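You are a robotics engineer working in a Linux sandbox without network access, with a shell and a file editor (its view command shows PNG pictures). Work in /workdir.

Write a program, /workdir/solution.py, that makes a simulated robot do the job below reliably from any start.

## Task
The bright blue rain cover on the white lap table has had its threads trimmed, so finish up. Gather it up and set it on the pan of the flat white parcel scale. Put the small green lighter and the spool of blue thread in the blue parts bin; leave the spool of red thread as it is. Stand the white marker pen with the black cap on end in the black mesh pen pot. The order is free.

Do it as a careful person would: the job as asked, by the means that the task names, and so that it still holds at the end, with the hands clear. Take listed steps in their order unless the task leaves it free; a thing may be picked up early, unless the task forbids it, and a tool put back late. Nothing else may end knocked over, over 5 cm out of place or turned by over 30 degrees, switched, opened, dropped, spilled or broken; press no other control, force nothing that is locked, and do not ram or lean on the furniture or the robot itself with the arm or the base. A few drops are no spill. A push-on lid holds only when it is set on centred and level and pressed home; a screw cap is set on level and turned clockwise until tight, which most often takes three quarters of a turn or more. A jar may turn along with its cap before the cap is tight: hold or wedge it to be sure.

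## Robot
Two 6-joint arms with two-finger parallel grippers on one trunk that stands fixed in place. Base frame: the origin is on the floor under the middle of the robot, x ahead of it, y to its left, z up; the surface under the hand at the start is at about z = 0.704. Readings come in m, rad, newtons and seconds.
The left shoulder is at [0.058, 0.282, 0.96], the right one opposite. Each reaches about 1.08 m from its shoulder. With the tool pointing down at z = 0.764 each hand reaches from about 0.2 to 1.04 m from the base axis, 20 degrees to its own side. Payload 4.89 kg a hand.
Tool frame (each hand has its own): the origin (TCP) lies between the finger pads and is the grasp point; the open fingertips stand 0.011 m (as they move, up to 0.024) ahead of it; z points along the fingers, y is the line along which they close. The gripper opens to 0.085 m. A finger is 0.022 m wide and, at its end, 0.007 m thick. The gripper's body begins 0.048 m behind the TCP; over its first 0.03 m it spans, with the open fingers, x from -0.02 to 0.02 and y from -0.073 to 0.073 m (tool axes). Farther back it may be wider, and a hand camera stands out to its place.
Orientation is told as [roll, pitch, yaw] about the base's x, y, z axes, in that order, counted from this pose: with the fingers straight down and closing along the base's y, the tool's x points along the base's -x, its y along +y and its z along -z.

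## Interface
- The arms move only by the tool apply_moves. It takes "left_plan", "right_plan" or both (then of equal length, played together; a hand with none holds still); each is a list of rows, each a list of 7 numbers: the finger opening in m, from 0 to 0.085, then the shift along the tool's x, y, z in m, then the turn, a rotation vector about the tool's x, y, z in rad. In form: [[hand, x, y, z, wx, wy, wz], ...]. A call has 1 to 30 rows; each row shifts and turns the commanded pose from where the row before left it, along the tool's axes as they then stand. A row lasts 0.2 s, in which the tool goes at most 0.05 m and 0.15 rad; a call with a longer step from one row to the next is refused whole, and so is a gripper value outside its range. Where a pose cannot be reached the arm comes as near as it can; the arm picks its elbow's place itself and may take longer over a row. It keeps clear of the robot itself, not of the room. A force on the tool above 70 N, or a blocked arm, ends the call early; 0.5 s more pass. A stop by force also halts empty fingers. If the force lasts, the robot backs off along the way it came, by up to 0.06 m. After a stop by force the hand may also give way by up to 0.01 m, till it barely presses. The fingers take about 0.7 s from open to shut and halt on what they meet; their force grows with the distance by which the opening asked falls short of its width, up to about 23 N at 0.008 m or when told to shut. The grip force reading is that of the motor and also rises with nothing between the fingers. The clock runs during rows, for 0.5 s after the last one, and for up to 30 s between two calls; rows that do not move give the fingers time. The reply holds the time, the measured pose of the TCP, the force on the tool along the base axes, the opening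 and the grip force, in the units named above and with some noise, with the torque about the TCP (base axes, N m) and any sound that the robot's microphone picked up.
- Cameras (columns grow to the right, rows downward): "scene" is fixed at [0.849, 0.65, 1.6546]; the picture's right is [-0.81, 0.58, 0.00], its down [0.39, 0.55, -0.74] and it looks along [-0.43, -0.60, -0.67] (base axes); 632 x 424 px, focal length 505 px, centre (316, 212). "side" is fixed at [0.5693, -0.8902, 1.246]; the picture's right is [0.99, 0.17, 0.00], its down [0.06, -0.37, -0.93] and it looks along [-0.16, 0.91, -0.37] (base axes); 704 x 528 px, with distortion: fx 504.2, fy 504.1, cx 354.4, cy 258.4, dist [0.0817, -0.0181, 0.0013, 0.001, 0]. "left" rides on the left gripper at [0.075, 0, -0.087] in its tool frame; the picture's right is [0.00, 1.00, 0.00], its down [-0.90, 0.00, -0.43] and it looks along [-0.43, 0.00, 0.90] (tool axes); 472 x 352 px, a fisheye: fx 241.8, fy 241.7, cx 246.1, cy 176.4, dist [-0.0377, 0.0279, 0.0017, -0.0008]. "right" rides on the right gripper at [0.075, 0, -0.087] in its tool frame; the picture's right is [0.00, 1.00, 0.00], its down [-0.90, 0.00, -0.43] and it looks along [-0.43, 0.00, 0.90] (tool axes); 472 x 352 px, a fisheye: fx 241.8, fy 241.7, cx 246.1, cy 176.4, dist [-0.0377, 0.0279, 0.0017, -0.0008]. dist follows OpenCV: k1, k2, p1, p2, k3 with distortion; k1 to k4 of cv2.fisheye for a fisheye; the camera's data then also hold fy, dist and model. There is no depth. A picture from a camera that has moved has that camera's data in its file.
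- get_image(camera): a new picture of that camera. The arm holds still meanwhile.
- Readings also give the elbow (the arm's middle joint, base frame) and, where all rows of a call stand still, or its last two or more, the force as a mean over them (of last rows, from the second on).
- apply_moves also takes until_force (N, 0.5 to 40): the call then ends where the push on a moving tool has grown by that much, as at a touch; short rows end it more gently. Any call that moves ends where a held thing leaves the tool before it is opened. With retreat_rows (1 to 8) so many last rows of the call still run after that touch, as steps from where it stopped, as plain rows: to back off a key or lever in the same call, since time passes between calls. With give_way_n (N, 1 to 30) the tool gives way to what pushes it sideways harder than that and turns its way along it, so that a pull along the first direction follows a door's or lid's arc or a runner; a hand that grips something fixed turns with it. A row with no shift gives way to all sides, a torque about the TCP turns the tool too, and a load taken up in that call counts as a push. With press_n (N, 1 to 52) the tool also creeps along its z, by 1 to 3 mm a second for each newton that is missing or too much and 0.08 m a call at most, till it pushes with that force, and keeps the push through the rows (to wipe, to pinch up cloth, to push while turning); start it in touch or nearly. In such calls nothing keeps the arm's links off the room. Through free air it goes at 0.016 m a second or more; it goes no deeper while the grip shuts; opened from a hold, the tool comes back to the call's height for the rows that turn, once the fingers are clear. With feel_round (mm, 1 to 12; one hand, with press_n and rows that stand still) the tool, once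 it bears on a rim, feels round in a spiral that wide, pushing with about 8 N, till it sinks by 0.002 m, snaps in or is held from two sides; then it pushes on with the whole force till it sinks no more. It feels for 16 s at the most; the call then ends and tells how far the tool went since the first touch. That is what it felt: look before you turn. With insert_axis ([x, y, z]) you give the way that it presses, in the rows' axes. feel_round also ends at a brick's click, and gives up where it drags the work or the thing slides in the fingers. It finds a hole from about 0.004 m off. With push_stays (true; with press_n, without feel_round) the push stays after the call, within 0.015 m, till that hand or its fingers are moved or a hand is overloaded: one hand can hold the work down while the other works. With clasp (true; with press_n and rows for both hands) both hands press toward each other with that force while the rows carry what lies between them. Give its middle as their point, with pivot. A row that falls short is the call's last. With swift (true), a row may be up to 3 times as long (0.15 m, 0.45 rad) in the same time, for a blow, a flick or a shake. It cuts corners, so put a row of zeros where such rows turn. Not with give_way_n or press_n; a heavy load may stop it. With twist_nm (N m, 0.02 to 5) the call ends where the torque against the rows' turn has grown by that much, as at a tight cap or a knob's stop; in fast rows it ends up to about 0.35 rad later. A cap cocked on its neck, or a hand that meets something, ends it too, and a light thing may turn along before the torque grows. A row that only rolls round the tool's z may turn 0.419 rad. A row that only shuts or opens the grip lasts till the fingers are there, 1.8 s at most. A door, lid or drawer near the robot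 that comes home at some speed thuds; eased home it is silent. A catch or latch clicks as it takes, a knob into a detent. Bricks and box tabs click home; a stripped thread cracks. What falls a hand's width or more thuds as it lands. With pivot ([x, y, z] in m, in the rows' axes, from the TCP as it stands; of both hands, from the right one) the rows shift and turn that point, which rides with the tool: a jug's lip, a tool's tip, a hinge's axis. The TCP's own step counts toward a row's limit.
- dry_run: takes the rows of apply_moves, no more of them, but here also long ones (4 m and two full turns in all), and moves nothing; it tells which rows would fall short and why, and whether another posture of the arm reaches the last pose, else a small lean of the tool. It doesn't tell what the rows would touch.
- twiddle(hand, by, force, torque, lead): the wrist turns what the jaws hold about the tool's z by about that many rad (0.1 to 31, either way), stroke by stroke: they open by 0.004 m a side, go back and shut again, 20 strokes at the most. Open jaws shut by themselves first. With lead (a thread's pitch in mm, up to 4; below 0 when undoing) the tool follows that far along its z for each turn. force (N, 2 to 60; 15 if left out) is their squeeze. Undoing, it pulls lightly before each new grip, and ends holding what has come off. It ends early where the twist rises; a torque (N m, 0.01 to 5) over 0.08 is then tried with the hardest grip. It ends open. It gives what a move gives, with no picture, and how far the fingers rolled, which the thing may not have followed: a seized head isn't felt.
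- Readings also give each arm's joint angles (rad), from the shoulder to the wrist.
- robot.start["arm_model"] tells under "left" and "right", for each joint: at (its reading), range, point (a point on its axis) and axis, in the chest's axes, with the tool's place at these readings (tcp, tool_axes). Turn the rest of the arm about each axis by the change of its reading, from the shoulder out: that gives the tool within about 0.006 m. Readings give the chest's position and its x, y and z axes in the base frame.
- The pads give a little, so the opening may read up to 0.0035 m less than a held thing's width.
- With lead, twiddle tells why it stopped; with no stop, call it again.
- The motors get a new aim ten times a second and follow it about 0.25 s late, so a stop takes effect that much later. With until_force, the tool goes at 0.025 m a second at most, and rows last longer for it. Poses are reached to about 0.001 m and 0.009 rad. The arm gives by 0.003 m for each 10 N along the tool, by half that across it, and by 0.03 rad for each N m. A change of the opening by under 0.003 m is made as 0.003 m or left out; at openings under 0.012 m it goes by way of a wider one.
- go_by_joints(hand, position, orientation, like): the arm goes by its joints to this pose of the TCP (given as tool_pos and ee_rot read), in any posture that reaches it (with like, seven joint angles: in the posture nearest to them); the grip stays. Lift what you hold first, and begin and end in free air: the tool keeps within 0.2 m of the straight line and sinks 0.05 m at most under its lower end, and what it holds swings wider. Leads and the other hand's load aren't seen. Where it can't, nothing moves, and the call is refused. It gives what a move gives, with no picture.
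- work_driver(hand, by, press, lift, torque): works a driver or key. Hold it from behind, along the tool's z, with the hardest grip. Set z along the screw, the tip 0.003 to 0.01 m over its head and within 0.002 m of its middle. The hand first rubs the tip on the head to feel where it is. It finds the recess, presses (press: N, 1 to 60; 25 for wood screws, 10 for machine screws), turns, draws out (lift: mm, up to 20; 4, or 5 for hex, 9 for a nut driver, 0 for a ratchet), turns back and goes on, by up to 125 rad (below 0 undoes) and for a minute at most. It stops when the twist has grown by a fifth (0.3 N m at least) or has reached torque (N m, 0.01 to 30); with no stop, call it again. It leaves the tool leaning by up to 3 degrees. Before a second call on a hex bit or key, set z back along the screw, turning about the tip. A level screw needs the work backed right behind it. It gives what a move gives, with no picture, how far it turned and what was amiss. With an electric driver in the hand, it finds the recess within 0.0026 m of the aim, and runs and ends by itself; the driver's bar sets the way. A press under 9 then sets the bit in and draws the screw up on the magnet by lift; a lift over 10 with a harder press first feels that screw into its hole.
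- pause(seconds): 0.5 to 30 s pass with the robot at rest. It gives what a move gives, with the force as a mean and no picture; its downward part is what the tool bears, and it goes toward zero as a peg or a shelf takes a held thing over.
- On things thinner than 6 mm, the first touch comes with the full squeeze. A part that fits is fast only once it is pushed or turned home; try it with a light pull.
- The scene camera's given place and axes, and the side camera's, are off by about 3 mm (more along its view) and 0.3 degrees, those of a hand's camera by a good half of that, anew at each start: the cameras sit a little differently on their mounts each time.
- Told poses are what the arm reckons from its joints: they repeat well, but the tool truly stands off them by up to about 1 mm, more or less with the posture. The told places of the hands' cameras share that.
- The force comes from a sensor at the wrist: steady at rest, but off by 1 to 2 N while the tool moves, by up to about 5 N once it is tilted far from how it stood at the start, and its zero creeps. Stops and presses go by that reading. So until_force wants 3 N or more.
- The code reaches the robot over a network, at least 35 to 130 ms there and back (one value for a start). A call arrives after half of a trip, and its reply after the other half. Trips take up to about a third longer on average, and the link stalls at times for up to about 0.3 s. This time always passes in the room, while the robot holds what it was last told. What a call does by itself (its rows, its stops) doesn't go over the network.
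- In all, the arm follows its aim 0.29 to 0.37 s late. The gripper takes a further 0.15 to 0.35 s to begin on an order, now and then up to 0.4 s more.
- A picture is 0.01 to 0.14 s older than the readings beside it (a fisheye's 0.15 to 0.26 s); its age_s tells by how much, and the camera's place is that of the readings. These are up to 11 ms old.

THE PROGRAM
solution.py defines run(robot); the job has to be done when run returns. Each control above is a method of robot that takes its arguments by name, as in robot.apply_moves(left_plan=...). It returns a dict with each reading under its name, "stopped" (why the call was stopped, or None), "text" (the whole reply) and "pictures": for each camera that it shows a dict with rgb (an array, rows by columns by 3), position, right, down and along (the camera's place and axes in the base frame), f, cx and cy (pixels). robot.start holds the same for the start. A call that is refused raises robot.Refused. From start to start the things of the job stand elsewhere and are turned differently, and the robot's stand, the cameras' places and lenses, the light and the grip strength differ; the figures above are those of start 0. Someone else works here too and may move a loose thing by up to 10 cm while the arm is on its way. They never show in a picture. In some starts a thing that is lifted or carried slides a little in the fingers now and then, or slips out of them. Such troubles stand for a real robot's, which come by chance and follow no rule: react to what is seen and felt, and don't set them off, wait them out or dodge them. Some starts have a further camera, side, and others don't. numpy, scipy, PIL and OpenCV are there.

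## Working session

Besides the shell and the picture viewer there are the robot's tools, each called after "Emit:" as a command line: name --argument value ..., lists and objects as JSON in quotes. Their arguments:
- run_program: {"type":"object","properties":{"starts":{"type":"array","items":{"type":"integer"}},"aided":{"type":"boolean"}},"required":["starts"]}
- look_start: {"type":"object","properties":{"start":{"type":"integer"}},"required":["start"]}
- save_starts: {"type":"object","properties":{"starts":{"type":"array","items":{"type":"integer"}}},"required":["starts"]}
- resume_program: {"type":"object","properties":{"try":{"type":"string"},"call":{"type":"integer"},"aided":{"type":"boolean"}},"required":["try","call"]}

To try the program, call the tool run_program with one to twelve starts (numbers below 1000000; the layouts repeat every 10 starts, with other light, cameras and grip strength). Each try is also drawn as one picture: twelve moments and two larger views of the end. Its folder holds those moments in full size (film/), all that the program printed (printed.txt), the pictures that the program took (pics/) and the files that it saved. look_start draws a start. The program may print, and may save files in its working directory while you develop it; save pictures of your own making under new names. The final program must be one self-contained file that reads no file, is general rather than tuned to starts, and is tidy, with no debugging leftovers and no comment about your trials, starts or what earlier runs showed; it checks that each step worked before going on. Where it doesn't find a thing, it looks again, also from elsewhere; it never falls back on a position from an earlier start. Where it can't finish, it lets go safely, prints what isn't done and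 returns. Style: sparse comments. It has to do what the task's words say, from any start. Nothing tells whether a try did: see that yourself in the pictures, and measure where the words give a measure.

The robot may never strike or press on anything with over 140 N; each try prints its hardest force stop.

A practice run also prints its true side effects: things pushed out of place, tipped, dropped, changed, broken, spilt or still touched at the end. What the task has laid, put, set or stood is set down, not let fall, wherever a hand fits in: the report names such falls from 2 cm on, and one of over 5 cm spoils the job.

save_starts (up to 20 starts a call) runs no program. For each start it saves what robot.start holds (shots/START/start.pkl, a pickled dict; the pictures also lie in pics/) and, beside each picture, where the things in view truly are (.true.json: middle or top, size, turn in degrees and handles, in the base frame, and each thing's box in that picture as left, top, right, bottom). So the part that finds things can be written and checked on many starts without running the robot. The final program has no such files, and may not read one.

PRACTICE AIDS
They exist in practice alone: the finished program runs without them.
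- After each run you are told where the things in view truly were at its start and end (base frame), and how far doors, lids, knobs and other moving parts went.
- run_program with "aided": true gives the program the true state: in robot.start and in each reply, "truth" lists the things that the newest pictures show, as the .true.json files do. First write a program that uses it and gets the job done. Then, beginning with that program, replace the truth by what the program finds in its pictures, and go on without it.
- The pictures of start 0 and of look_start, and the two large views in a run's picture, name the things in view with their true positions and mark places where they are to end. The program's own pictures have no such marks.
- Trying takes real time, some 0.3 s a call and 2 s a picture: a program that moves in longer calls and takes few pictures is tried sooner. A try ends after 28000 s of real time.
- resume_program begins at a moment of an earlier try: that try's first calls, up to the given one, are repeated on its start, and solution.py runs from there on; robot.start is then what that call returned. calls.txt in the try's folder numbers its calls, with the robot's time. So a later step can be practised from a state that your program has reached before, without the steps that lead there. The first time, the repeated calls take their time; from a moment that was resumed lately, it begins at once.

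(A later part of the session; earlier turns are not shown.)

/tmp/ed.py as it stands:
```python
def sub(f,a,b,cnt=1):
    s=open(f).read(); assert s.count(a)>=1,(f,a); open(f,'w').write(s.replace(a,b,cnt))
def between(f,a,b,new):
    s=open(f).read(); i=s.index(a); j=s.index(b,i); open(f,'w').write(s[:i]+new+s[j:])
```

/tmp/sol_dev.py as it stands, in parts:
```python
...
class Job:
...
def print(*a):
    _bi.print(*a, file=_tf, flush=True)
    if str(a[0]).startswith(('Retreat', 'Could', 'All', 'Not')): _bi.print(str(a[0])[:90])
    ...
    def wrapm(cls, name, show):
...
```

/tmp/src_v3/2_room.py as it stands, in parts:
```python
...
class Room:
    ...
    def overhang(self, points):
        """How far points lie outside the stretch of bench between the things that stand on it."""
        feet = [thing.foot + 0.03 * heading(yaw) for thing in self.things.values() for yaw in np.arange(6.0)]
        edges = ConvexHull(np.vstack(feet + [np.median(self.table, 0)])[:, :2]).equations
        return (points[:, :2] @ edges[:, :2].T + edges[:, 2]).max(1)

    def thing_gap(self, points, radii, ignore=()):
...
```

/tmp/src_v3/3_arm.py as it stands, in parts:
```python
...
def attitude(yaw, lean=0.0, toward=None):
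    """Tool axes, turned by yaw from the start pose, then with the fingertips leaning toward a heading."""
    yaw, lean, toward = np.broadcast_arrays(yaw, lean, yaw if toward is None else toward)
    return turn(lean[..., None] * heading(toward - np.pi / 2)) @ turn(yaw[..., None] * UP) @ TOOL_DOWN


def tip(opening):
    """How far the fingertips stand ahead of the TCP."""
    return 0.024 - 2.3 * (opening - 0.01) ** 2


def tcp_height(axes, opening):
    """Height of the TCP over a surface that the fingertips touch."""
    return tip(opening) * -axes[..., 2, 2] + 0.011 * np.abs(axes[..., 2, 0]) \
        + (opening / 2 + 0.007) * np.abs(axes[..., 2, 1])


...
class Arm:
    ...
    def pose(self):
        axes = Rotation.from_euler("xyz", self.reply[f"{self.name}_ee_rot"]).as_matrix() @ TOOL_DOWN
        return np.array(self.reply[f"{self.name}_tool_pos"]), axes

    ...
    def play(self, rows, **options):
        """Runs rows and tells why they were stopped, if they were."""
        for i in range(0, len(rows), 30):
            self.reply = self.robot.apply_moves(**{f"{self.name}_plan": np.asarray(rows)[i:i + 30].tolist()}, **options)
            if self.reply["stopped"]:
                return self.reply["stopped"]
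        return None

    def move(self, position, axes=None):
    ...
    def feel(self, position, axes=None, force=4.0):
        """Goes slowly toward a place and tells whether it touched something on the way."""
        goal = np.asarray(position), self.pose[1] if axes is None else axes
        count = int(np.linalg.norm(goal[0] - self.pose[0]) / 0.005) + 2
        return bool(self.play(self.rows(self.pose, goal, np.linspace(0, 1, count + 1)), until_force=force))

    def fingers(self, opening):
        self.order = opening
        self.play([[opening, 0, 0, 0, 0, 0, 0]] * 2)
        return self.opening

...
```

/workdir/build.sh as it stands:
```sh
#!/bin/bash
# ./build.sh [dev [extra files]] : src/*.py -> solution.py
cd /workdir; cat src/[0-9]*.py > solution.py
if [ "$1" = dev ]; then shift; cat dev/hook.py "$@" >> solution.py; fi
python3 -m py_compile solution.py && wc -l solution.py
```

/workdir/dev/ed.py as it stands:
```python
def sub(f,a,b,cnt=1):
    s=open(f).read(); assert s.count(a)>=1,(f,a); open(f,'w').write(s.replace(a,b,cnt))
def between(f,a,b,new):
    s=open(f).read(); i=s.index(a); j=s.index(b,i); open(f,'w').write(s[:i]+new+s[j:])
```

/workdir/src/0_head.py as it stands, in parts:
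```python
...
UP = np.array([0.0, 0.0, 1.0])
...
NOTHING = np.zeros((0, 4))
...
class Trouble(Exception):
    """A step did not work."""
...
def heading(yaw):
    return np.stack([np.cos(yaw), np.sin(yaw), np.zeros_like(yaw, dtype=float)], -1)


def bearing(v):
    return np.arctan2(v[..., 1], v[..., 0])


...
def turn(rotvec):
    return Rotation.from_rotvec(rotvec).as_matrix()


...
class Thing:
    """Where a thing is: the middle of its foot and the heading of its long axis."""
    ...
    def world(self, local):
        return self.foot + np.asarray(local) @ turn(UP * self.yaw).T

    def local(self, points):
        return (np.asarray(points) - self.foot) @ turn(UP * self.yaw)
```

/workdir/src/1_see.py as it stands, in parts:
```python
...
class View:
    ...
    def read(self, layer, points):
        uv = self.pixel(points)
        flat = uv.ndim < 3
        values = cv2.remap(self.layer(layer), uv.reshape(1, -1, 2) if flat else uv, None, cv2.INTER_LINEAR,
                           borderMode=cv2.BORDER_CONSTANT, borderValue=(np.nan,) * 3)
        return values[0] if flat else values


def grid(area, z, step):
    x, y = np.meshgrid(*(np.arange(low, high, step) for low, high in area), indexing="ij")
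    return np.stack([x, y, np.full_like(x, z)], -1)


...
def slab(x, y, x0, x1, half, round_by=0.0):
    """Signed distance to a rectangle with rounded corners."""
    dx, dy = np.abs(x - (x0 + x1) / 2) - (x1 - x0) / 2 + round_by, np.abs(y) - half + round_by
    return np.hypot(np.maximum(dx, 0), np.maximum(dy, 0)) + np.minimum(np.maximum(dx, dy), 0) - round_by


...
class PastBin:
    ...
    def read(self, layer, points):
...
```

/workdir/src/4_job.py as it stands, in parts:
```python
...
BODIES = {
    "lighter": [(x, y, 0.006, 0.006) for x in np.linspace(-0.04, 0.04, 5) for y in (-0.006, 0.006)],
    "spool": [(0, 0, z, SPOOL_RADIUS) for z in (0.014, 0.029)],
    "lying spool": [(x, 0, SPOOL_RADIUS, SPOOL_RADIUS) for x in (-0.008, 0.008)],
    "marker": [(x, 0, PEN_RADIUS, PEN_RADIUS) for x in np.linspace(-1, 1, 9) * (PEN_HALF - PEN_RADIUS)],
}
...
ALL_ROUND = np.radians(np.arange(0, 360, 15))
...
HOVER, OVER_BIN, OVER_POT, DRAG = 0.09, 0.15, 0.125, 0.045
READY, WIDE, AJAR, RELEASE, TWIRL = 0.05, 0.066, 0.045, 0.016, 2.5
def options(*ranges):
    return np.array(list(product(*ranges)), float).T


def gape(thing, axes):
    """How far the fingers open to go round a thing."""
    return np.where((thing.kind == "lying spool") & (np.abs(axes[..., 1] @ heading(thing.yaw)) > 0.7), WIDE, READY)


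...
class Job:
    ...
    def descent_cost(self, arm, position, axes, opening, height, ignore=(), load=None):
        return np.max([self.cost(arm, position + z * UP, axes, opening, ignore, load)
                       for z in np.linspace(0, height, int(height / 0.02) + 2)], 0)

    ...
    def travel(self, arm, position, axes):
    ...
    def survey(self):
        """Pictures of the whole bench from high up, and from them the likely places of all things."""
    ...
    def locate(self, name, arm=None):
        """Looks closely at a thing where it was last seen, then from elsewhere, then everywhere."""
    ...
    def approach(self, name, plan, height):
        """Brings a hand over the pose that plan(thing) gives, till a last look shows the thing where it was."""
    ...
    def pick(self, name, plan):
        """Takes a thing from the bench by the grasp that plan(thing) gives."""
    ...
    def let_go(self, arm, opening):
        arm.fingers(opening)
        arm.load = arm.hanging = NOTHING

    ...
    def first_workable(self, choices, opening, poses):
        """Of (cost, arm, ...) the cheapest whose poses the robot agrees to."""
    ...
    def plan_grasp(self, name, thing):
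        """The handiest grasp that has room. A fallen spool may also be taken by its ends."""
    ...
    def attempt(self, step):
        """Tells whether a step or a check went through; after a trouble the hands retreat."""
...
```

```bash
cd /workdir && python - <<'E'
exec(open('dev/ed.py').read())
f='src/4_job.py'
between(f,'    def draw_clear(','    def pick(','''    def plan_drag(self, name, way, thing):
        """Shut fingertips on a thing's top, with the hand leaning the way it is to go."""
        yaw, lean, out = options(bearing(way) + ALL_ROUND, np.arange(0, 0.61, 0.1), (0, 0.002, 0.004))
        axes, top = attitude(yaw, lean, bearing(-way)), max(z + radius for *_, z, radius in BODIES[thing.kind])
        position = (thing.foot + np.outer(out, way) + np.outer(top + tcp_height(axes, 0.0), UP)
                    - tip(0.0) * axes[..., 2] * [1, 1, 0])
        choices = []
        for arm in self.arms:
            cost = self.descent_cost(arm, position, axes, 0.0, OVER_BIN, [name]) + 20 * lean + 1000 * out
            choices += [(cost[i], arm, position[i], axes[i]) for i in range(len(cost))]
        return self.first_workable(choices, 0.0, lambda p, a: [(p + OVER_BIN * UP, a), (p, a), (p + DRAG * way, a)])

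    def draw_clear(self, name):
        """Drags a thing that lies too close to another one into the open."""
        thing, ways = self.room.things[name], heading(ALL_ROUND)
        body = np.array(BODIES[thing.kind])
        path = thing.world(body[:, :3]) + ways[:, None, None] * np.array([DRAG / 2, DRAG])[:, None, None]
        room = self.room.thing_gap(path, body[:, 3], [name]).sum(1)
        way = ways[np.argmax(room - np.maximum(self.room.overhang(thing.foot + DRAG * ways), 0) / 2)]
        arm, position, axes, seen = self.approach(name, partial(self.plan_drag, name, way), OVER_BIN)
        position = position + seen.foot - self.room.things[name].foot
        arm.fingers(0.0)
        arm.move(position + 0.03 * UP, axes)
        if arm.feel(position - 0.015 * UP, axes) and arm.pose[0][2] < position[2] + 0.009:
            arm.feel(arm.pose[0] + DRAG * way, axes, 15.0)
        arm.move(arm.pose[0] + OVER_BIN * UP)
        arm.fingers(READY)

''')
E
cat > dev/x_wall.py <<'E'

# ---- practice: lay things against the bin, then do the normal steps
def HOOK(wrapm, st, LOG):
    wrapm(Job, 'draw_clear', lambda s, a, r: 'dragged')
    FOOT={'bin':(0.117,0.0735,0),'pot':(0.04,0.04,0.04),'marker':(0.0675,0.009,0),'lighter':(0.04,0.012,0),'spool':(0.014,0.014,0.014),'lying spool':(0.0215,0.014,0),'scale':(0.11,0.085,0.02)}
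    def gap(t,u):
        a,b,r=FOOT[t.kind]; g=grid([(-a,a+1e-6),(-b,b+1e-6)],0,0.002).reshape(-1,3); o=t.world(g[slab(g[:,0],g[:,1],-a,a,b,r)<=0.001])
        a,b,r=FOOT[u.kind]; l=u.local(o); return slab(l[:,0],l[:,1],-a,a,b,r).min()
    def target(J,rng,name,kind,lo,hi,parallel):
        T=J.room.things; box=T['bin']
        for _ in range(20000):
            t=Thing(kind,box.foot+[*rng.uniform(-0.2,0.2,2),0],rng.uniform(-3.14,3.14)*(kind!='spool')); l=box.local(t.foot)
            side=abs(l[0])<0.085
            if not (side or abs(l[1])<0.04): continue
            n=heading(box.yaw+(np.pi/2*np.sign(l[1]) if side else np.pi*(l[0]<0)))
            if parallel: t.yaw=bearing(n)+np.pi/2+rng.normal()*0.05
            if (lo<gap(t,box)<hi and all(gap(t,u)>0.07 for k,u in T.items() if k not in (name,'bin')) and -0.1<T['scale'].local(t.foot)[0]<0.14
                    and T['scale'].local(t.foot)[1]<T['scale'].local(box.foot)[1]+0.05): return t,n
        raise Trouble('no target')
    def carry(J,name,t):
        real=J.room.things[name]; J.room.things[name]=t
        try: arm,p,a=J.plan_grasp(name,t)
        finally: J.room.things[name]=real
        def plan(x):
            ch=[]
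            for k in (np.arange(0,6.28,0.5) if x.kind=='spool' else (0,np.pi)):
                y=Thing(x.kind,x.foot,x.yaw+k); q,b=y.world(t.local(p)),turn(UP*(y.yaw-t.yaw))@a
                ch.append((float(J.descent_cost(arm,q[None],b[None],float(gape(t,a)),HOVER,[name])[0]),arm,q,b))
            return J.first_workable(ch,READY,lambda p,a:[(p+HOVER*UP,a),(p,a)])
        J.pick(name,plan); J.travel(arm,p+0.16*UP,a); arm.move(p+0.04*UP,a); arm.feel(p-0.01*UP,a,3.0); J.let_go(arm,arm.opening+0.015); arm.move(p+0.16*UP,a)
        arm.fingers(READY); J.room.things[name]=t
    def lighter(J,rng):
        J.locate('bin'); J.locate('lighter'); t,n=target(J,rng,'lighter','lighter',0.035,0.04,True); carry(J,'lighter',t); t=J.locate('lighter')
        g=gap(t,J.room.things['bin']); end=Thing('lighter',t.foot-n*(g-0.003),t.yaw); J.room.things['lighter']=end
        arm,p,a=J.plan_drag('lighter',n,end); s=p+n*(g-0.003); J.travel(arm,s+0.15*UP,a); arm.fingers(0.0); arm.move(s+0.03*UP,a); arm.feel(s-0.015*UP,a)
        arm.feel(arm.pose[0]-n*(g-0.003),a,15.0); print('   drag force',arm.reply[arm.name+'_wrist_force']); arm.move(arm.pose[0]+0.15*UP); arm.fingers(READY)
        print('SETUP lighter gap',round(gap(J.locate('lighter'),J.room.things['bin']),4),'from',round(g,4))
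    def spool(J,rng):
        J.locate('bin'); x=J.locate('spool'); mode=rng.choice(['standing','parallel','any'],p=[0.2,0.4,0.4])
        if mode!='standing':
            arm,_=J.pick('spool',partial(J.plan_grasp,'spool')); p,a=J.taken_from
            B=[turn(a[:,1]*k)@a for k in (-0.8,0.8)]; b=min(B,key=lambda b:float(J.descent_cost(arm,(p+0.01*UP)[None],b[None],0.03,0.09,load=NOTHING)[0]))
            arm.move(p+0.09*UP,b); arm.feel(p-0.02*UP,b,3.0); J.let_go(arm,0.034); arm.play([[0.034,0,0,0,0,0,0]]*5); arm.move(p+0.12*UP,b); arm.fingers(READY); x=J.locate('spool')
        for _ in range(6):
            t,n=target(J,rng,'spool',x.kind,0.002,0.008,mode=='parallel')
            try: carry(J,'spool',t); break
            except NoRoom: pass
        print('SETUP spool',mode,x.kind,t.foot.round(3))
    def work(J):
        rng=np.random.default_rng(int(J.robot.start['pictures']['left']['rgb'].sum())); J.survey(); left=[]
        for name,setup in (('lighter',lighter),('spool',spool)):
            ok=J.attempt(partial(setup,J,rng)); print('SETUP',name,'ok' if ok else 'FAILED')
            if name in J.room.things:
                t=J.room.things.pop(name); J.guesses[name]=[Thing(name,t.foot+[*rng.normal(size=2)*0.03,0])]
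            for _ in range(3):
                J.attempt(partial(J.put_in_bin,name))
                if J.attempt(partial(J.is_in_bin,name)): break
            else: left.append(name)
        return left
    Job.work = work
E
./build.sh dev dev/x_wall.py; cat dev/tr.sh
```

```text
1602 solution.py
#!/bin/bash
# tr.sh run_glob [from] [to] : short trace
grep -v 'refresh:\|dry:\|changed by as much' /workdir/runs/$1/trace.txt | sed -e 's#/put_in_bin:#/B:#;s#/stand_marker#/M#;s#/weigh_cover#/C#;s#/first_workable#/fw#;s#/pick:[a-z]*#/pk#;s#/approach:#/ap:#;s#/locate:[a-z]*#/loc#;s#/spot:[a-z]*##;s#, #,#g' | cut -c1-170 | sed -n "${2:-1},${3:-999}p"
```

Emit:
run_program --starts '[0,1,4,6]' --aided true

```text
start 0: the program ran to its end; ended at 375 s after 216 calls; force stops 0; side effects: thread lighter was let fall 3 cm into its place; picture: runs/019_start0/film.png
truly, at the start (base frame, m): marker pen middle [0.442, -0.176, 0.709], turned -145.0 degrees; pen pot middle [0.363, -0.311, 0.749], turned 115.0 degrees; thread spool middle [0.29, 0.085, 0.721], turned 9.0 degrees; parts bin middle [0.324, 0.344, 0.762], turned 161.0 degrees; thread lighter middle [0.416, 0.15, 0.706], turned 51.0 degrees; bright blue rain cover middle [0.894, 0.033, 0.96], its own corners (two of the hem, then the upper outer ends) [[0.809, 0.119, 0.967], [0.803, -0.018, 0.959], [0.954, -0.12, 0.971], [0.999, 0.147, 0.959]], the middle of its top edge [0.983, 0.017, 0.953], 90% lying open; parcel scale pan top [0.388, -0.03, 0.718], turned -90.0 degrees; bottle cap middle [0.558, -0.458, 0.891], turned 110.0 degrees; scouring sponge middle [0.968, -0.249, 0.963]; water bottle middle [0.558, -0.458, 0.799], turned 110.0 degrees; lap table middle [0.852, -0.051, 0.931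], turned -90.0 degrees; right folding leg middle [0.85, -0.283, 0.774], turned to -0.0 degrees (shut 0.0, open 96.0); mains cord middle [0.591, 0.306, 0.708]
truly, at the end (base frame, m): marker pen middle [0.442, -0.176, 0.709], turned -145.0 degrees; pen pot middle [0.363, -0.311, 0.749], turned 115.0 degrees; thread spool middle [0.336, 0.381, 0.718], turned -50.0 degrees; parts bin middle [0.323, 0.344, 0.763], turned 160.0 degrees; thread lighter middle [0.318, 0.31, 0.71], turned 149.0 degrees; bright blue rain cover middle [0.894, 0.033, 0.96], its own corners (two of the hem, then the upper outer ends) [[0.809, 0.119, 0.967], [0.803, -0.018, 0.959], [0.954, -0.12, 0.971], [0.999, 0.147, 0.959]], the middle of its top edge [0.983, 0.017, 0.953], 90% lying open; parcel scale pan top [0.388, -0.03, 0.718], turned -90.0 degrees; mains cord middle [0.591, 0.306, 0.708]; USB charger middle [0.586, 0.545, 0.748], turned -95.0 degrees; USB connector middle [0.598, 0.422, 0.703], turned 90.0 degrees; bottle cap middle [0.558, -0.458, 0.891], turned 110.0 degrees; USB charger middle [0.594, 0.631, 0.748], turned -95.0 degrees
truly, parts that move: right folding leg turns from 0 (shut) to 96 (open) degrees: -0 at the start, -0 to -0 on the way, -0 at the end; parcel scale tare button slides from 0 (shut) to 2 (open) mm: -0 at the start, -0 to -0 on the way, -0 at the end; left folding leg turns from 0 (shut) to 96 (open) degrees: -0 at the start, -0 to -0 on the way, -0 at the end
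Retreating: the left hand was stopped: stopped in row 2 (left hand): the held thing left t
All done.

start 1: the program ran to its end; ended at 315 s after 188 calls; force stops 0; side effects: none; picture: runs/019_start1/film.png
truly, at the start (base frame, m): marker pen middle [0.38, -0.305, 0.709], turned -108.0 degrees; pen pot middle [0.272, -0.41, 0.749], turned -47.0 degrees; thread spool middle [0.49, 0.333, 0.721], turned 127.0 degrees; parts bin middle [0.326, 0.391, 0.762], turned 6.0 degrees; thread lighter middle [0.303, 0.175, 0.706], turned 90.0 degrees; bright blue rain cover middle [0.894, 0.033, 0.96], its own corners (two of the hem, then the upper outer ends) [[0.809, 0.12, 0.967], [0.803, -0.018, 0.959], [0.954, -0.12, 0.971], [0.999, 0.147, 0.959]], the middle of its top edge [0.983, 0.017, 0.953], 90% lying open; parcel scale pan top [0.388, -0.03, 0.718], turned -90.0 degrees; bottle cap middle [0.558, -0.458, 0.891], turned 110.0 degrees; lap table middle [0.852, -0.051, 0.931], turned -90.0 degrees
truly, at the end (base frame, m): marker pen middle [0.38, -0.305, 0.709], turned -108.0 degrees; pen pot middle [0.272, -0.41, 0.749], turned -47.0 degrees; thread spool middle [0.31, 0.414, 0.718], turned 138.0 degrees; parts bin middle [0.324, 0.39, 0.763], turned 5.0 degrees; thread lighter middle [0.316, 0.343, 0.71], turned 51.0 degrees; bright blue rain cover middle [0.894, 0.033, 0.96], its own corners (two of the hem, then the upper outer ends) [[0.809, 0.12, 0.967], [0.803, -0.018, 0.959], [0.954, -0.12, 0.971], [0.999, 0.147, 0.959]], the middle of its top edge [0.983, 0.017, 0.953], 90% lying open; parcel scale pan top [0.388, -0.03, 0.718], turned -90.0 degrees; USB charger middle [0.586, 0.546, 0.748], turned -95.0 degrees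; USB connector middle [0.598, 0.422, 0.703], turned 91.0 degrees; mains cord middle [0.591, 0.306, 0.708]; white extension plug middle [0.59, 0.588, 0.73], turned -95.0 degrees; USB charger middle [0.594, 0.631, 0.748], turned -95.0 degrees; bottle cap middle [0.558, -0.458, 0.891], turned 110.0 degrees; long power strip middle [0.594, 0.624, 0.718], turned -95.0 degrees; phone charger middle [0.598, 0.674, 0.748], turned -95.0 degrees
truly, parts that move: parcel scale tare button slides from 0 (shut) to 2 (open) mm: -0 at the start, -0 to -0 on the way, -0 at the end; left folding leg turns from 0 (shut) to 96 (open) degrees: -0 at the start, -0 to -0 on the way, -0 at the end
Retreating: there is no room for the hand
All done.

start 4: the program ran to its end; ended at 303 s after 202 calls; force stops 0; side effects: none; picture: runs/019_start4/film.png
truly, at the start (base frame, m): marker pen middle [0.359, -0.058, 0.709], turned -100.0 degrees; pen pot middle [0.359, -0.216, 0.749], turned 153.0 degrees; thread spool middle [0.675, 0.373, 0.721], turned -43.0 degrees; parts bin middle [0.873, 0.337, 0.762], turned -38.0 degrees; thread lighter middle [0.685, 0.254, 0.706], turned -152.0 degrees; bright blue rain cover middle [0.938, -0.255, 0.96], its own corners (two of the hem, then the upper outer ends) [[0.939, -0.134, 0.967], [0.838, -0.227, 0.959], [0.872, -0.406, 0.971], [1.093, -0.249, 0.959]], the middle of its top edge [0.99, -0.33, 0.953], 90% lying open; parcel scale pan top [0.536, 0.058, 0.718], turned -135.0 degrees; bottle cap middle [0.354, -0.365, 0.891], turned 65.0 degrees; lap table middle [0.849, -0.285, 0.931], turned -135.0 degrees
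truly, at the end (base frame, m): marker pen middle [0.359, -0.058, 0.709], turned -100.0 degrees; pen pot middle [0.359, -0.216, 0.749], turned 153.0 degrees; thread spool middle [0.82, 0.4, 0.724], turned -173.0 degrees; parts bin middle [0.854, 0.415, 0.763], turned -40.0 degrees; thread lighter middle [0.818, 0.399, 0.71], turned -176.0 degrees; bright blue rain cover middle [0.938, -0.255, 0.96], its own corners (two of the hem, then the upper outer ends) [[0.939, -0.134, 0.967], [0.838, -0.227, 0.959], [0.872, -0.406, 0.971], [1.093, -0.249, 0.959]], the middle of its top edge [0.99, -0.33, 0.953], 90% lying open; parcel scale pan top [0.536, 0.058, 0.718], turned -135.0 degrees; USB charger middle [1.083, 0.325, 0.748], turned -140.0 degrees; white extension plug middle [1.116, 0.352, 0.73], turned -140.0 degrees; USB connector middle [1.004, 0.229, 0.703], turned 46.0 degrees; USB charger middle [1.149, 0.38, 0.748], turned -140.0 degrees; mains cord middle [0.917, 0.152, 0.708]; scouring sponge middle [0.792, -0.507, 0.963]; phone charger middle [1.182, 0.407, 0.748], turned -140.0 degrees; long power strip middle [1.144, 0.375, 0.718], turned -140.0 degrees
truly, parts that move: parcel scale tare button slides from 0 (shut) to 2 (open) mm: -0 at the start, -0 to -0 on the way, -0 at the end; left folding leg turns from 0 (shut) to 96 (open) degrees: -0 at the start, -0 to -0 on the way, -0 at the end
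All done.

start 6: the program ran to its end; ended at 374 s after 244 calls; force stops 0; side effects: none; picture: runs/019_start6/film.png
truly, at the start (base frame, m): marker pen middle [0.332, -0.239, 0.709], turned -15.0 degrees; pen pot middle [0.284, -0.337, 0.749], turned 84.0 degrees; thread spool middle [0.368, 0.072, 0.721], turned 167.0 degrees; parts bin middle [0.333, 0.387, 0.762], turned 65.0 degrees; thread lighter middle [0.367, 0.209, 0.706], turned 133.0 degrees; bright blue rain cover middle [0.844, -0.017, 0.96], its own corners (two of the hem, then the upper outer ends) [[0.759, 0.069, 0.967], [0.753, -0.068, 0.959], [0.904, -0.17, 0.971], [0.949, 0.097, 0.959]], the middle of its top edge [0.933, -0.033, 0.953], 90% lying open; parcel scale pan top [0.338, -0.08, 0.718], turned -90.0 degrees; bottle cap middle [0.508, -0.508, 0.891], turned 110.0 degrees; lap table middle [0.802, -0.101, 0.931], turned -90.0 degrees; mains cord middle [0.541, 0.256, 0.708]; mains plug middle [0.6, 0.035, 0.725], turned -90.0 degrees; scouring sponge middle [0.918, -0.299, 0.963]; left folding leg middle [0.8, 0.132, 0.774], turned to -0.0 degrees (shut 0.0, open 96.0)
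truly, at the end (base frame, m): marker pen middle [0.332, -0.239, 0.709], turned -15.0 degrees; pen pot middle [0.284, -0.337, 0.749], turned 84.0 degrees; thread spool middle [0.375, 0.395, 0.718], turned -79.0 degrees; parts bin middle [0.333, 0.387, 0.763], turned 65.0 degrees; thread lighter middle [0.304, 0.408, 0.71], turned -161.0 degrees; bright blue rain cover middle [0.844, -0.017, 0.96], its own corners (two of the hem, then the upper outer ends) [[0.759, 0.069, 0.967], [0.753, -0.068, 0.959], [0.904, -0.17, 0.971], [0.949, 0.097, 0.959]], the middle of its top edge [0.933, -0.033, 0.953], 90% lying open; parcel scale pan top [0.338, -0.08, 0.718], turned -90.0 degrees; USB charger middle [0.536, 0.495, 0.748], turned -95.0 degrees; white extension plug middle [0.54, 0.538, 0.73], turned -95.0 degrees; USB connector middle [0.548, 0.372, 0.703], turned 90.0 degrees; USB charger middle [0.544, 0.581, 0.748], turned -95.0 degrees; mains cord middle [0.541, 0.256, 0.708]; phone charger middle [0.548, 0.624, 0.748], turned -95.0 degrees; long power strip middle [0.544, 0.574, 0.718], turned -95.0 degrees; packed parcel middle [0.643, 0.457, 0.717]; black USB cable middle [0.638, 0.513, 0.72]
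truly, parts that move: left folding leg turns from 0 (shut) to 96 (open) degrees: -0 at the start, -0 to -0 on the way, -0 at the end; parcel scale tare button slides from 0 (shut) to 2 (open) mm: -0 at the start, -0 to -0 on the way, -0 at the end; long power strip switch turns from -11 (shut) to 11 (open) degrees: 11 at the start, 11 to 11 on the way, 11 at the end
Retreating: there is no room for the hand
All done.
```

```bash
cd /workdir; for s in 0 1; do echo == $s; dev/tr.sh 019_start$s 9 | cut -c1-150; done
```

```text
== 0
[49] t=66.6 /loc bin [0.323,0.343,0.703] 70d s=0.96
[52] t=69.8 /loc lighter [0.421,0.155,0.703] 51d s=0.96
[53] t=69.8 /fw left p=[0.447,0.303,0.73] z=[-0.47,-0.35,-0.81] x=[-0.49,-0.67,0.56] cost=26.8
[54] t=69.8 /pk/ap:lighter/fw left p=[0.429,0.158,0.73] z=[-0.54,-0.2,-0.81] x=[-0.66,-0.5,0.56] cost=8.5
[57] t=74.7 /pk/ap:lighter lighter [0.423,0.156,0.703] 52d s=0.96
[62] t=83.6 /pk w=0.0253
   [65] TRUE thread lighter: [0.433,0.29,0.866] -> [0.434,0.29,0.747] tilt 1
   [66] TRUE thread lighter: [0.434,0.29,0.747] -> [0.433,0.29,0.706] tilt 0
[68] t=92.4 /let_go [0.4474,0.3033,0.7298]
[73] t=99.6 /loc lighter [0.439,0.295,0.703] 57d s=0.89
[75] t=104.0 /fw right p=[0.417,0.303,0.74] z=[-0.19,0.07,-0.98] x=[-0.92,0.33,0.2] cost=7.5
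   [81] TRUE thread lighter: [0.433,0.29,0.706] -> [0.426,0.293,0.706] tilt 0
   drag force [1.6,0.5,1.2]
[87] t=134.2 /loc lighter [0.431,0.298,0.703] 54d s=0.96
SETUP lighter gap 0.0206 from 0.0306
SETUP lighter ok
[90] t=138.3 /B:lighter/loc bin [0.323,0.343,0.703] 70d s=0.96
[93] t=141.0 /B:lighter/loc lighter [0.434,0.297,0.703] 59d s=0.78
[94] t=141.0 /B:lighter/pk/ap:lighter/fw left p=[0.452,0.318,0.73] z=[-0.51,-0.27,-0.81] x=[-0.58,-0.59,0.56] cost=23.6
[102] t=151.7 /B:lighter/pk/ap:lighter/loc None
[102] t=151.7 /B:lighter/pk/ap:lighter/loc None
[105] t=155.3 /B:lighter/pk/ap:lighter/loc lighter [0.432,0.298,0.703] 54d s=0.96
[106] t=155.3 /B:lighter/pk/ap:lighter/fw left p=[0.452,0.318,0.73] z=[-0.54,-0.22,-0.81] x=[-0.64,-0.53,0.56] cost=23.8
[110] t=161.3 /B:lighter/pk/ap:lighter lighter [0.433,0.299,0.703] 54d s=0.96
   [114] TRUE thread lighter: [0.426,0.293,0.706] -> [0.418,0.295,0.706] tilt 0
   [115] INHAND thread lighter [ 0.01  -0.     0.035] -> [ 0.022 -0.004  0.043] lighter/pk
[115] t=170.2 /B:lighter/pk w=0.025
[116] t=170.2 /B:lighter/ap:bin/fw left p=[0.325,0.315,0.78] z=[-0.29,-0.07,-0.96] x=[0.8,-0.57,-0.2] cost=10.0
[120] t=177.5 /B:lighter/ap:bin bin [0.323,0.346,0.703] 70d s=0.96
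   [121] TRUE thread lighter: [0.331,0.302,0.883] -> [0.333,0.302,0.739] tilt 45
   [124] TRUE thread lighter: [0.334,0.301,0.739] -> [0.318,0.31,0.71] tilt 0
[124] t=187.2 /B:lighter/let_go [0.3261,0.3146,0.7835]
[128] t=194.8 /is_in_bin:lighter bin [0.324,0.344,0.703] 70d s=0.96
[128] t=194.8 /is_in_bin:lighter True
[131] t=196.9 /loc bin [0.322,0.343,0.703] 70d s=0.96
[134] t=202.7 /loc spool [0.29,0.087,0.703] 0d s=0.70
[136] t=209.6 /pk/ap:spool/fw right p=[0.29,0.09,0.725] z=[-0.0,-0.2,-0.98] x=[-0.0,-0.98,0.2] cost=12.3
[139] t=216.0 /pk/ap:spool spool [0.291,0.085,0.703] 0d s=0.82
[144] t=224.7 /pk w=0.0269
   [146] TRUE thread spool: [0.29,0.096,0.815] -> [0.29,0.097,0.724] tilt 49
   [148] TRUE thread spool: [0.29,0.097,0.724] -> [0.29,0.089,0.714] tilt 90
[148] t=233.8 /let_go [0.2904,0.0879,0.7345]
[155] t=249.7 /loc None
[155] t=249.7 /loc None
[159] t=260.7 /loc lying spool [0.293,0.094,0.703] 90d s=0.78
[160] t=260.7 /fw left p=[0.447,0.36,0.723] z=[-0.54,0.15,-0.83] x=[-0.79,0.22,0.56] cost=23.8
[162] t=268.6 /pk/draw_clear:spool/ap:spool/fw right p=[0.293,0.094,0.755] z=[0.0,0.0,-1.0] x=[-0.0,-1.0,0.0] cost=0.7
[165] t=274.8 /pk/draw_clear:spool/ap:spool lying spool [0.291,0.091,0.703] 90d s=0.90
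   [169] TRUE thread spool: [0.29,0.089,0.714] -> [0.291,0.131,0.714] tilt 90
[171] t=288.6 /pk/draw_clear:spool dragged
[175] t=299.9 /pk/loc lying spool [0.29,0.128,0.703] 89d s=0.80
[176] t=299.9 /pk/ap:spool/fw left p=[0.306,0.128,0.723] z=[-0.56,0.01,-0.83] x=[-0.83,0.01,0.56] cost=4.7
[180] t=307.4 /pk/ap:spool lying spool [0.293,0.129,0.703] 90d s=0.89
   [183] t=313.5 stop: stopped in row 2 (left hand): the held thing left the tool; the commanded p [0.3075,0.1301,0.7255] [0.6,0.1,-1.5] 0.0656
Retreating: the left hand was stopped: stopped in row 2 (left hand): the held thing left the tool; the commanded pose is now the measured one
SETUP spool FAILED
[187] t=317.7 /B:spool/loc bin [0.322,0.344,0.703] 69d s=0.96
[190] t=321.9 /B:spool/loc lying spool [0.29,0.127,0.703] 89d s=0.78
[192] t=329.1 /B:spool/pk/ap:spool/fw right p=[0.29,0.13,0.725] z=[-0.0,-0.2,-0.98] x=[-0.02,-0.98,0.2] cost=12.6
[195] t=335.7 /B:spool/pk/ap:spool lying spool [0.291,0.134,0.703] 89d s=0.91
[200] t=344.6 /B:spool/pk w=0.0163
[201] t=344.6 /B:spool/ap:bin/fw right p=[0.337,0.384,0.737] z=[-0.07,-0.13,-0.99] x=[-0.77,-0.62,0.14] cost=8.1
[206] t=350.9 /B:spool/ap:bin bin [0.321,0.345,0.703] 70d s=0.97
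   [207] TRUE thread spool: [0.335,0.379,0.873] -> [0.335,0.38,0.73] tilt 93
   [208] TRUE thread spool: [0.335,0.38,0.73] -> [0.335,0.381,0.719] tilt 93
[210] t=361.0 /B:spool/let_go [0.3378,0.3849,0.7335]
[216] t=374.7 /is_in_bin:spool bin [0.324,0.343,0.703] 70d s=0.96
[216] t=374.7 /is_in_bin:spool True
All done.
== 1
[49] t=68.0 /loc bin [0.328,0.389,0.703] -84d s=0.97
[53] t=79.3 /loc lighter [0.304,0.182,0.703] 90d s=0.96
[55] t=85.6 /fw right p=[0.352,0.218,0.73] z=[-0.52,0.27,-0.81] x=[-0.81,0.15,0.56] cost=23.0
[56] t=85.6 /pk/draw_clear:lighter/ap:lighter/fw right p=[0.304,0.182,0.739] z=[0.0,0.0,-1.0] x=[-0.87,0.5,0.0] cost=0.0
[59] t=92.5 /pk/draw_clear:lighter/ap:lighter lighter [0.304,0.183,0.703] 89d s=0.97
   [63] TRUE thread lighter: [0.303,0.174,0.706] -> [0.31,0.171,0.706] tilt 0
[65] t=105.2 /pk/draw_clear:lighter dragged
[69] t=116.7 /pk/loc lighter [0.312,0.178,0.703] 89d s=0.96
Retreating: there is no room for the hand
SETUP lighter FAILED
[73] t=122.8 /B:lighter/loc bin [0.327,0.391,0.703] -83d s=0.96
[76] t=127.2 /B:lighter/loc lighter [0.312,0.178,0.703] 90d s=0.96
[78] t=133.6 /B:lighter/pk/ap:lighter/fw right p=[0.312,0.181,0.725] z=[-0.0,-0.2,-0.98] x=[-0.0,-0.98,0.2] cost=10.3
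[81] t=140.4 /B:lighter/pk/ap:lighter lighter [0.309,0.179,0.703] 89d s=0.97
[86] t=149.3 /B:lighter/pk w=0.024
[87] t=149.3 /B:lighter/ap:bin/fw right p=[0.324,0.355,0.74] z=[-0.14,-0.26,-0.96] x=[-0.6,-0.75,0.29] cost=6.1
[91] t=153.5 /B:lighter/ap:bin bin [0.323,0.391,0.703] -83d s=0.94
   [92] TRUE thread lighter: [0.318,0.343,0.869] -> [0.318,0.343,0.724] tilt 6
   [93] TRUE thread lighter: [0.318,0.343,0.724] -> [0.318,0.344,0.714] tilt 6
   [95] TRUE thread lighter: [0.318,0.344,0.714] -> [0.318,0.343,0.71] tilt 0
[95] t=163.5 /B:lighter/let_go [0.3249,0.355,0.7351]
[101] t=176.4 /is_in_bin:lighter bin [0.326,0.391,0.703] -83d s=0.97
[101] t=176.4 /is_in_bin:lighter True
[104] t=180.0 /loc bin [0.326,0.391,0.703] -84d s=0.96
[107] t=182.3 /loc spool [0.491,0.333,0.703] 0d s=0.81
[109] t=187.8 /pk/ap:spool/fw right p=[0.492,0.331,0.725] z=[-0.05,0.19,-0.98] x=[-0.25,0.95,0.2] cost=11.0
[113] t=195.9 /pk/ap:spool spool [0.492,0.332,0.703] 0d s=0.82
[118] t=204.5 /pk w=0.0272
   [120] TRUE thread spool: [0.488,0.341,0.819] -> [0.488,0.341,0.724] tilt 47
   [122] TRUE thread spool: [0.488,0.341,0.724] -> [0.495,0.326,0.714] tilt 90
[122] t=213.3 /let_go [0.4917,0.3291,0.7306]
[130] t=229.1 /loc None
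[130] t=229.1 /loc None
[133] t=233.4 /loc lying spool [0.495,0.325,0.703] 105d s=0.79
[134] t=233.4 /fw left p=[0.446,0.321,0.728] z=[-0.58,-0.04,-0.81] x=[-0.8,0.19,0.56] cost=28.2
[135] t=233.4 /pk/ap:spool/fw left p=[0.509,0.332,0.728] z=[-0.51,-0.28,-0.81] x=[-0.81,-0.18,0.56] cost=0.0
[138] t=238.5 /pk/ap:spool lying spool [0.496,0.326,0.703] 107d s=0.90
[143] t=248.1 /pk w=0.0445
   [147] TRUE thread spool: [0.427,0.323,0.873] -> [0.427,0.322,0.753] tilt 90
   [148] TRUE thread spool: [0.427,0.322,0.753] -> [0.428,0.322,0.714] tilt 90
[150] t=257.5 /let_go [0.4461,0.3212,0.7292]
SETUP spool any lying spool [0.43  0.322 0.703]
SETUP spool ok
[155] t=263.0 /B:spool/loc bin [0.325,0.391,0.703] -84d s=0.96
[158] t=265.4 /B:spool/loc None
[158] t=265.4 /B:spool/loc None
[161] t=271.7 /B:spool/loc None
[161] t=271.7 /B:spool/loc None
[164] t=275.5 /B:spool/loc lying spool [0.428,0.327,0.703] 80d s=0.56
[165] t=275.5 /B:spool/pk/ap:spool/fw left p=[0.443,0.324,0.723] z=[-0.56,0.1,-0.83] x=[-0.81,0.15,0.56] cost=27.8
[169] t=284.8 /B:spool/pk/ap:spool lying spool [0.429,0.321,0.703] 76d s=0.89
[174] t=294.6 /B:spool/pk w=0.0432
[175] t=294.6 /B:spool/ap:bin/fw left p=[0.32,0.399,0.74] z=[-0.18,0.4,-0.9] x=[-0.74,0.55,0.39] cost=14.2
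[180] t=299.9 /B:spool/ap:bin bin [0.323,0.39,0.703] -85d s=0.99
   [181] TRUE thread spool: [0.311,0.412,0.875] -> [0.311,0.411,0.727] tilt 101
   [182] TRUE thread spool: [0.311,0.411,0.727] -> [0.311,0.411,0.722] tilt 101
   [184] TRUE thread spool: [0.311,0.411,0.722] -> [0.31,0.414,0.718] tilt 90
[184] t=309.6 /B:spool/let_go [0.3199,0.3987,0.7371]
[188] t=314.6 /is_in_bin:spool bin [0.324,0.391,0.703] -85d s=0.96
[188] t=314.6 /is_in_bin:spool True
All done.
```

```bash
cd /workdir && for s in 4 6; do echo == $s; dev/tr.sh 019_start$s 9 | grep -v 'bin \[\|stop:' | cut -c1-150; done
```

```text
== 4
[52] t=72.6 /loc lighter [0.682,0.251,0.694] 27d s=0.96
[53] t=72.6 /fw left p=[0.79,0.181,0.721] z=[0.58,-0.03,-0.81] x=[-0.78,0.29,-0.56] cost=23.0
[54] t=72.6 /pk/ap:lighter/fw left p=[0.677,0.244,0.721] z=[0.3,0.49,-0.81] x=[-0.62,-0.55,-0.56] cost=0.3
[57] t=77.3 /pk/ap:lighter lighter [0.682,0.254,0.694] 28d s=0.92
[62] t=86.0 /pk w=0.0252
   [66] TRUE thread lighter: [0.801,0.181,0.858] -> [0.801,0.181,0.738] tilt 0
   [67] TRUE thread lighter: [0.801,0.181,0.738] -> [0.801,0.181,0.706] tilt 0
[69] t=96.5 /let_go [0.7897,0.1818,0.7298]
[74] t=101.6 /loc lighter [0.797,0.183,0.694] 160d s=0.96
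[75] t=101.6 /fw left p=[0.817,0.209,0.731] z=[0.06,0.08,-1.0] x=[0.61,0.79,0.1] cost=4.2
   [77] TRUE parts bin: [0.873,0.337,0.762] -> [0.855,0.414,0.762] tilt 0
   [81] TRUE thread lighter: [0.8,0.181,0.706] -> [0.804,0.187,0.706] tilt 0
   drag force [0.0,-0.1,-0.3]
[86] t=126.4 /loc lighter [0.8,0.188,0.694] 160d s=0.96
SETUP lighter gap 0.0324 from 0.0383
SETUP lighter ok
[92] t=131.7 /B:lighter/loc lighter [0.8,0.188,0.694] 160d s=0.96
[93] t=131.7 /B:lighter/pk/ap:lighter/fw left p=[0.803,0.187,0.716] z=[-0.19,0.07,-0.98] x=[-0.92,0.33,0.2] cost=10.3
[96] t=135.2 /B:lighter/pk/ap:lighter lighter [0.798,0.188,0.694] 160d s=0.96
[101] t=143.9 /B:lighter/pk w=0.0241
[102] t=143.9 /B:lighter/ap:bin/fw left p=[0.818,0.398,0.732] z=[-0.29,-0.05,-0.96] x=[-0.95,-0.09,0.29] cost=5.8
   [108] TRUE thread lighter: [0.819,0.397,0.86] -> [0.819,0.399,0.719] tilt 6
   [109] TRUE thread lighter: [0.819,0.399,0.719] -> [0.819,0.399,0.714] tilt 4
   [111] TRUE thread lighter: [0.819,0.399,0.714] -> [0.819,0.398,0.71] tilt 0
[111] t=159.8 /B:lighter/let_go [0.818,0.3994,0.7357]
[115] t=163.3 /is_in_bin:lighter True
[121] t=167.9 /loc spool [0.678,0.373,0.694] 0d s=0.78
[122] t=167.9 /pk/ap:spool/fw left p=[0.674,0.38,0.716] z=[0.1,-0.17,-0.98] x=[0.49,-0.85,0.2] cost=13.2
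[126] t=176.6 /pk/ap:spool spool [0.675,0.375,0.694] 0d s=0.76
[131] t=185.2 /pk w=0.0272
   [133] TRUE thread spool: [0.678,0.367,0.822] -> [0.679,0.367,0.724] tilt 48
   [135] TRUE thread spool: [0.679,0.367,0.725] -> [0.676,0.373,0.714] tilt 90
[135] t=194.5 /let_go [0.671,0.3817,0.7274]
[141] t=205.4 /loc lying spool [0.682,0.371,0.694] 122d s=0.79
[142] t=205.4 /fw left p=[0.887,0.3,0.719] z=[-0.07,0.24,-0.97] x=[-0.78,0.59,0.2] cost=24.7
[143] t=205.4 /pk/ap:spool/fw left p=[0.678,0.372,0.719] z=[0.25,-0.02,-0.97] x=[0.83,0.53,0.2] cost=13.0
[146] t=215.2 /pk/ap:spool lying spool [0.676,0.371,0.694] 118d s=0.91
[151] t=224.9 /pk w=0.0452
   [156] TRUE thread spool: [0.884,0.304,0.864] -> [0.885,0.304,0.743] tilt 90
   [157] TRUE thread spool: [0.885,0.304,0.743] -> [0.884,0.304,0.714] tilt 90
   [159] TRUE thread spool: [0.884,0.304,0.714] -> [0.88,0.307,0.714] tilt 90
[159] t=239.0 /let_go [0.8862,0.2995,0.729]
SETUP spool parallel lying spool [0.886 0.303 0.694]
SETUP spool ok
[167] t=247.7 /B:spool/loc None
[167] t=247.7 /B:spool/loc None
[170] t=252.1 /B:spool/loc lying spool [0.887,0.317,0.694] 51d s=0.77
[171] t=252.1 /B:spool/pk/ap:spool/fw left p=[0.893,0.309,0.719] z=[-0.06,0.24,-0.97] x=[-0.78,0.6,0.2] cost=25.3
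[179] t=266.3 /B:spool/pk/ap:spool/loc lying spool [0.887,0.314,0.694] 53d s=0.79
[180] t=266.3 /B:spool/pk/ap:spool/fw left p=[0.895,0.308,0.713] z=[-0.16,0.12,-0.98] x=[-0.78,0.59,0.2] cost=28.6
[184] t=275.1 /B:spool/pk/ap:spool lying spool [0.887,0.314,0.694] 53d s=0.79
   [188] TRUE thread spool: [0.88,0.307,0.714] -> [0.887,0.314,0.714] tilt 90
[189] t=284.9 /B:spool/pk w=0.0432
[190] t=284.9 /B:spool/ap:bin/fw left p=[0.832,0.401,0.726] z=[-0.29,-0.05,-0.96] x=[-0.95,-0.11,0.3] cost=6.6
   [196] TRUE thread spool: [0.821,0.399,0.865] -> [0.821,0.4,0.724] tilt 90
[198] t=299.6 /B:spool/let_go [0.8318,0.4015,0.736]
[202] t=303.2 /is_in_bin:spool True
All done.
== 6
[52] t=72.5 /loc lighter [0.362,0.212,0.702] 132d s=0.97
[55] t=78.1 /fw right p=[0.243,0.286,0.729] z=[-0.34,0.47,-0.81] x=[-0.66,0.5,0.56] cost=31.0
[56] t=78.1 /pk/ap:lighter/fw right p=[0.364,0.204,0.729] z=[-0.11,0.57,-0.81] x=[-0.39,0.73,0.56] cost=0.3
[59] t=85.5 /pk/ap:lighter lighter [0.362,0.213,0.702] 133d s=0.96
[64] t=94.5 /pk w=0.0249
   [67] TRUE thread lighter: [0.245,0.288,0.865] -> [0.243,0.289,0.746] tilt 2
   [68] TRUE thread lighter: [0.243,0.289,0.746] -> [0.244,0.289,0.706] tilt 2
[70] t=103.4 /let_go [0.2426,0.286,0.7303]
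[77] t=120.0 /loc lighter [0.24,0.291,0.702] 140d s=0.96
Retreating: there is no room for the hand
SETUP lighter FAILED
[110] t=142.9 /B:lighter/loc lighter [0.24,0.291,0.702] 140d s=0.97
[112] t=149.9 /B:lighter/pk/ap:lighter/fw right p=[0.26,0.271,0.725] z=[-0.31,0.47,-0.83] x=[-0.45,0.69,0.56] cost=18.3
[116] t=158.2 /B:lighter/pk/ap:lighter lighter [0.238,0.292,0.702] 140d s=0.96
   [120] TRUE thread lighter: [0.243,0.289,0.706] -> [0.244,0.293,0.706] tilt 1
[121] t=167.1 /B:lighter/pk w=0.024
[123] t=167.1 /B:lighter/ap:bin/fw right p=[0.317,0.404,0.762] z=[-0.26,0.14,-0.96] x=[-0.92,-0.35,0.2] cost=5.6
   [128] TRUE thread lighter: [0.301,0.405,0.883] -> [0.3,0.406,0.742] tilt 25
   [129] TRUE thread lighter: [0.3,0.406,0.742] -> [0.3,0.406,0.727] tilt 25
   [131] TRUE thread lighter: [0.3,0.406,0.727] -> [0.304,0.408,0.71] tilt 0
[131] t=183.7 /B:lighter/let_go [0.3155,0.4042,0.7562]
[137] t=197.0 /is_in_bin:lighter True
[143] t=204.2 /loc spool [0.37,0.07,0.702] 0d s=0.85
[144] t=204.2 /pk/ap:spool/fw left p=[0.372,0.069,0.724] z=[-0.17,0.1,-0.98] x=[-0.85,0.49,0.2] cost=10.4
[147] t=209.9 /pk/ap:spool spool [0.368,0.071,0.702] 0d s=0.89
[152] t=219.0 /pk w=0.0273
   [154] TRUE thread spool: [0.377,0.067,0.814] -> [0.378,0.066,0.724] tilt 48
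   [156] TRUE thread spool: [0.378,0.066,0.724] -> [0.37,0.069,0.714] tilt 90
[156] t=228.1 /let_go [0.3703,0.0699,0.735]
[162] t=236.4 /loc lying spool [0.372,0.067,0.702] 147d s=0.79
[163] t=236.4 /fw left p=[0.461,0.306,0.721] z=[-0.32,0.22,-0.92] x=[-0.76,0.51,0.39] cost=22.4
[164] t=236.4 /pk/ap:spool/fw left p=[0.365,0.056,0.721] z=[0.21,0.33,-0.92] x=[0.5,0.77,0.39] cost=0.2
[167] t=241.8 /pk/ap:spool lying spool [0.37,0.068,0.702] 152d s=0.90
[172] t=251.2 /pk w=0.0432
   [177] TRUE thread spool: [0.45,0.314,0.867] -> [0.45,0.315,0.747] tilt 91
   [178] TRUE thread spool: [0.45,0.315,0.747] -> [0.45,0.314,0.714] tilt 91
[180] t=264.2 /let_go [0.4611,0.3057,0.7279]
SETUP spool any lying spool [0.45  0.313 0.702]
SETUP spool ok
[188] t=274.1 /B:spool/loc lying spool [0.446,0.311,0.702] 61d s=0.76
[189] t=274.1 /B:spool/pk/ap:spool/fw left p=[0.457,0.304,0.721] z=[-0.34,0.19,-0.92] x=[-0.8,0.45,0.39] cost=19.7
[196] t=287.1 /B:spool/pk/ap:spool/loc None
[196] t=287.1 /B:spool/pk/ap:spool/loc None
[200] t=296.1 /B:spool/pk/ap:spool/loc lying spool [0.452,0.318,0.702] 54d s=0.74
[201] t=296.1 /B:spool/pk/ap:spool/fw left p=[0.462,0.311,0.721] z=[-0.31,0.23,-0.92] x=[-0.74,0.54,0.39] cost=21.8
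[208] t=309.7 /B:spool/pk/ap:spool/loc lying spool [0.446,0.311,0.702] 64d s=0.76
[209] t=309.7 /B:spool/pk/ap:spool/fw left p=[0.457,0.305,0.721] z=[-0.35,0.17,-0.92] x=[-0.82,0.41,0.39] cost=19.4
[217] t=324.7 /B:spool/pk/ap:spool/loc None
[217] t=324.7 /B:spool/pk/ap:spool/loc None
[221] t=333.7 /B:spool/pk/ap:spool/loc None
[221] t=333.7 /B:spool/pk/ap:spool/loc lying spool [0.451,0.317,0.702] 50d s=0.73
[222] t=333.7 /B:spool/pk/ap:spool/fw left p=[0.461,0.31,0.721] z=[-0.36,0.15,-0.92] x=[-0.85,0.36,0.39] cost=24.0
[226] t=343.6 /B:spool/pk/ap:spool lying spool [0.451,0.317,0.702] 50d s=0.73
[231] t=353.3 /B:spool/pk w=0.0447
[232] t=353.3 /B:spool/ap:bin/fw left p=[0.381,0.375,0.736] z=[-0.11,0.27,-0.96] x=[-0.27,0.92,0.29] cost=11.1
   [237] TRUE thread spool: [0.378,0.387,0.872] -> [0.377,0.387,0.728] tilt 89
   [238] TRUE thread spool: [0.377,0.387,0.728] -> [0.377,0.387,0.718] tilt 90
   [240] TRUE thread spool: [0.377,0.388,0.718] -> [0.375,0.395,0.718] tilt 90
[240] t=367.9 /B:spool/let_go [0.3807,0.3745,0.7322]
[244] t=374.1 /is_in_bin:spool True
All done.
```

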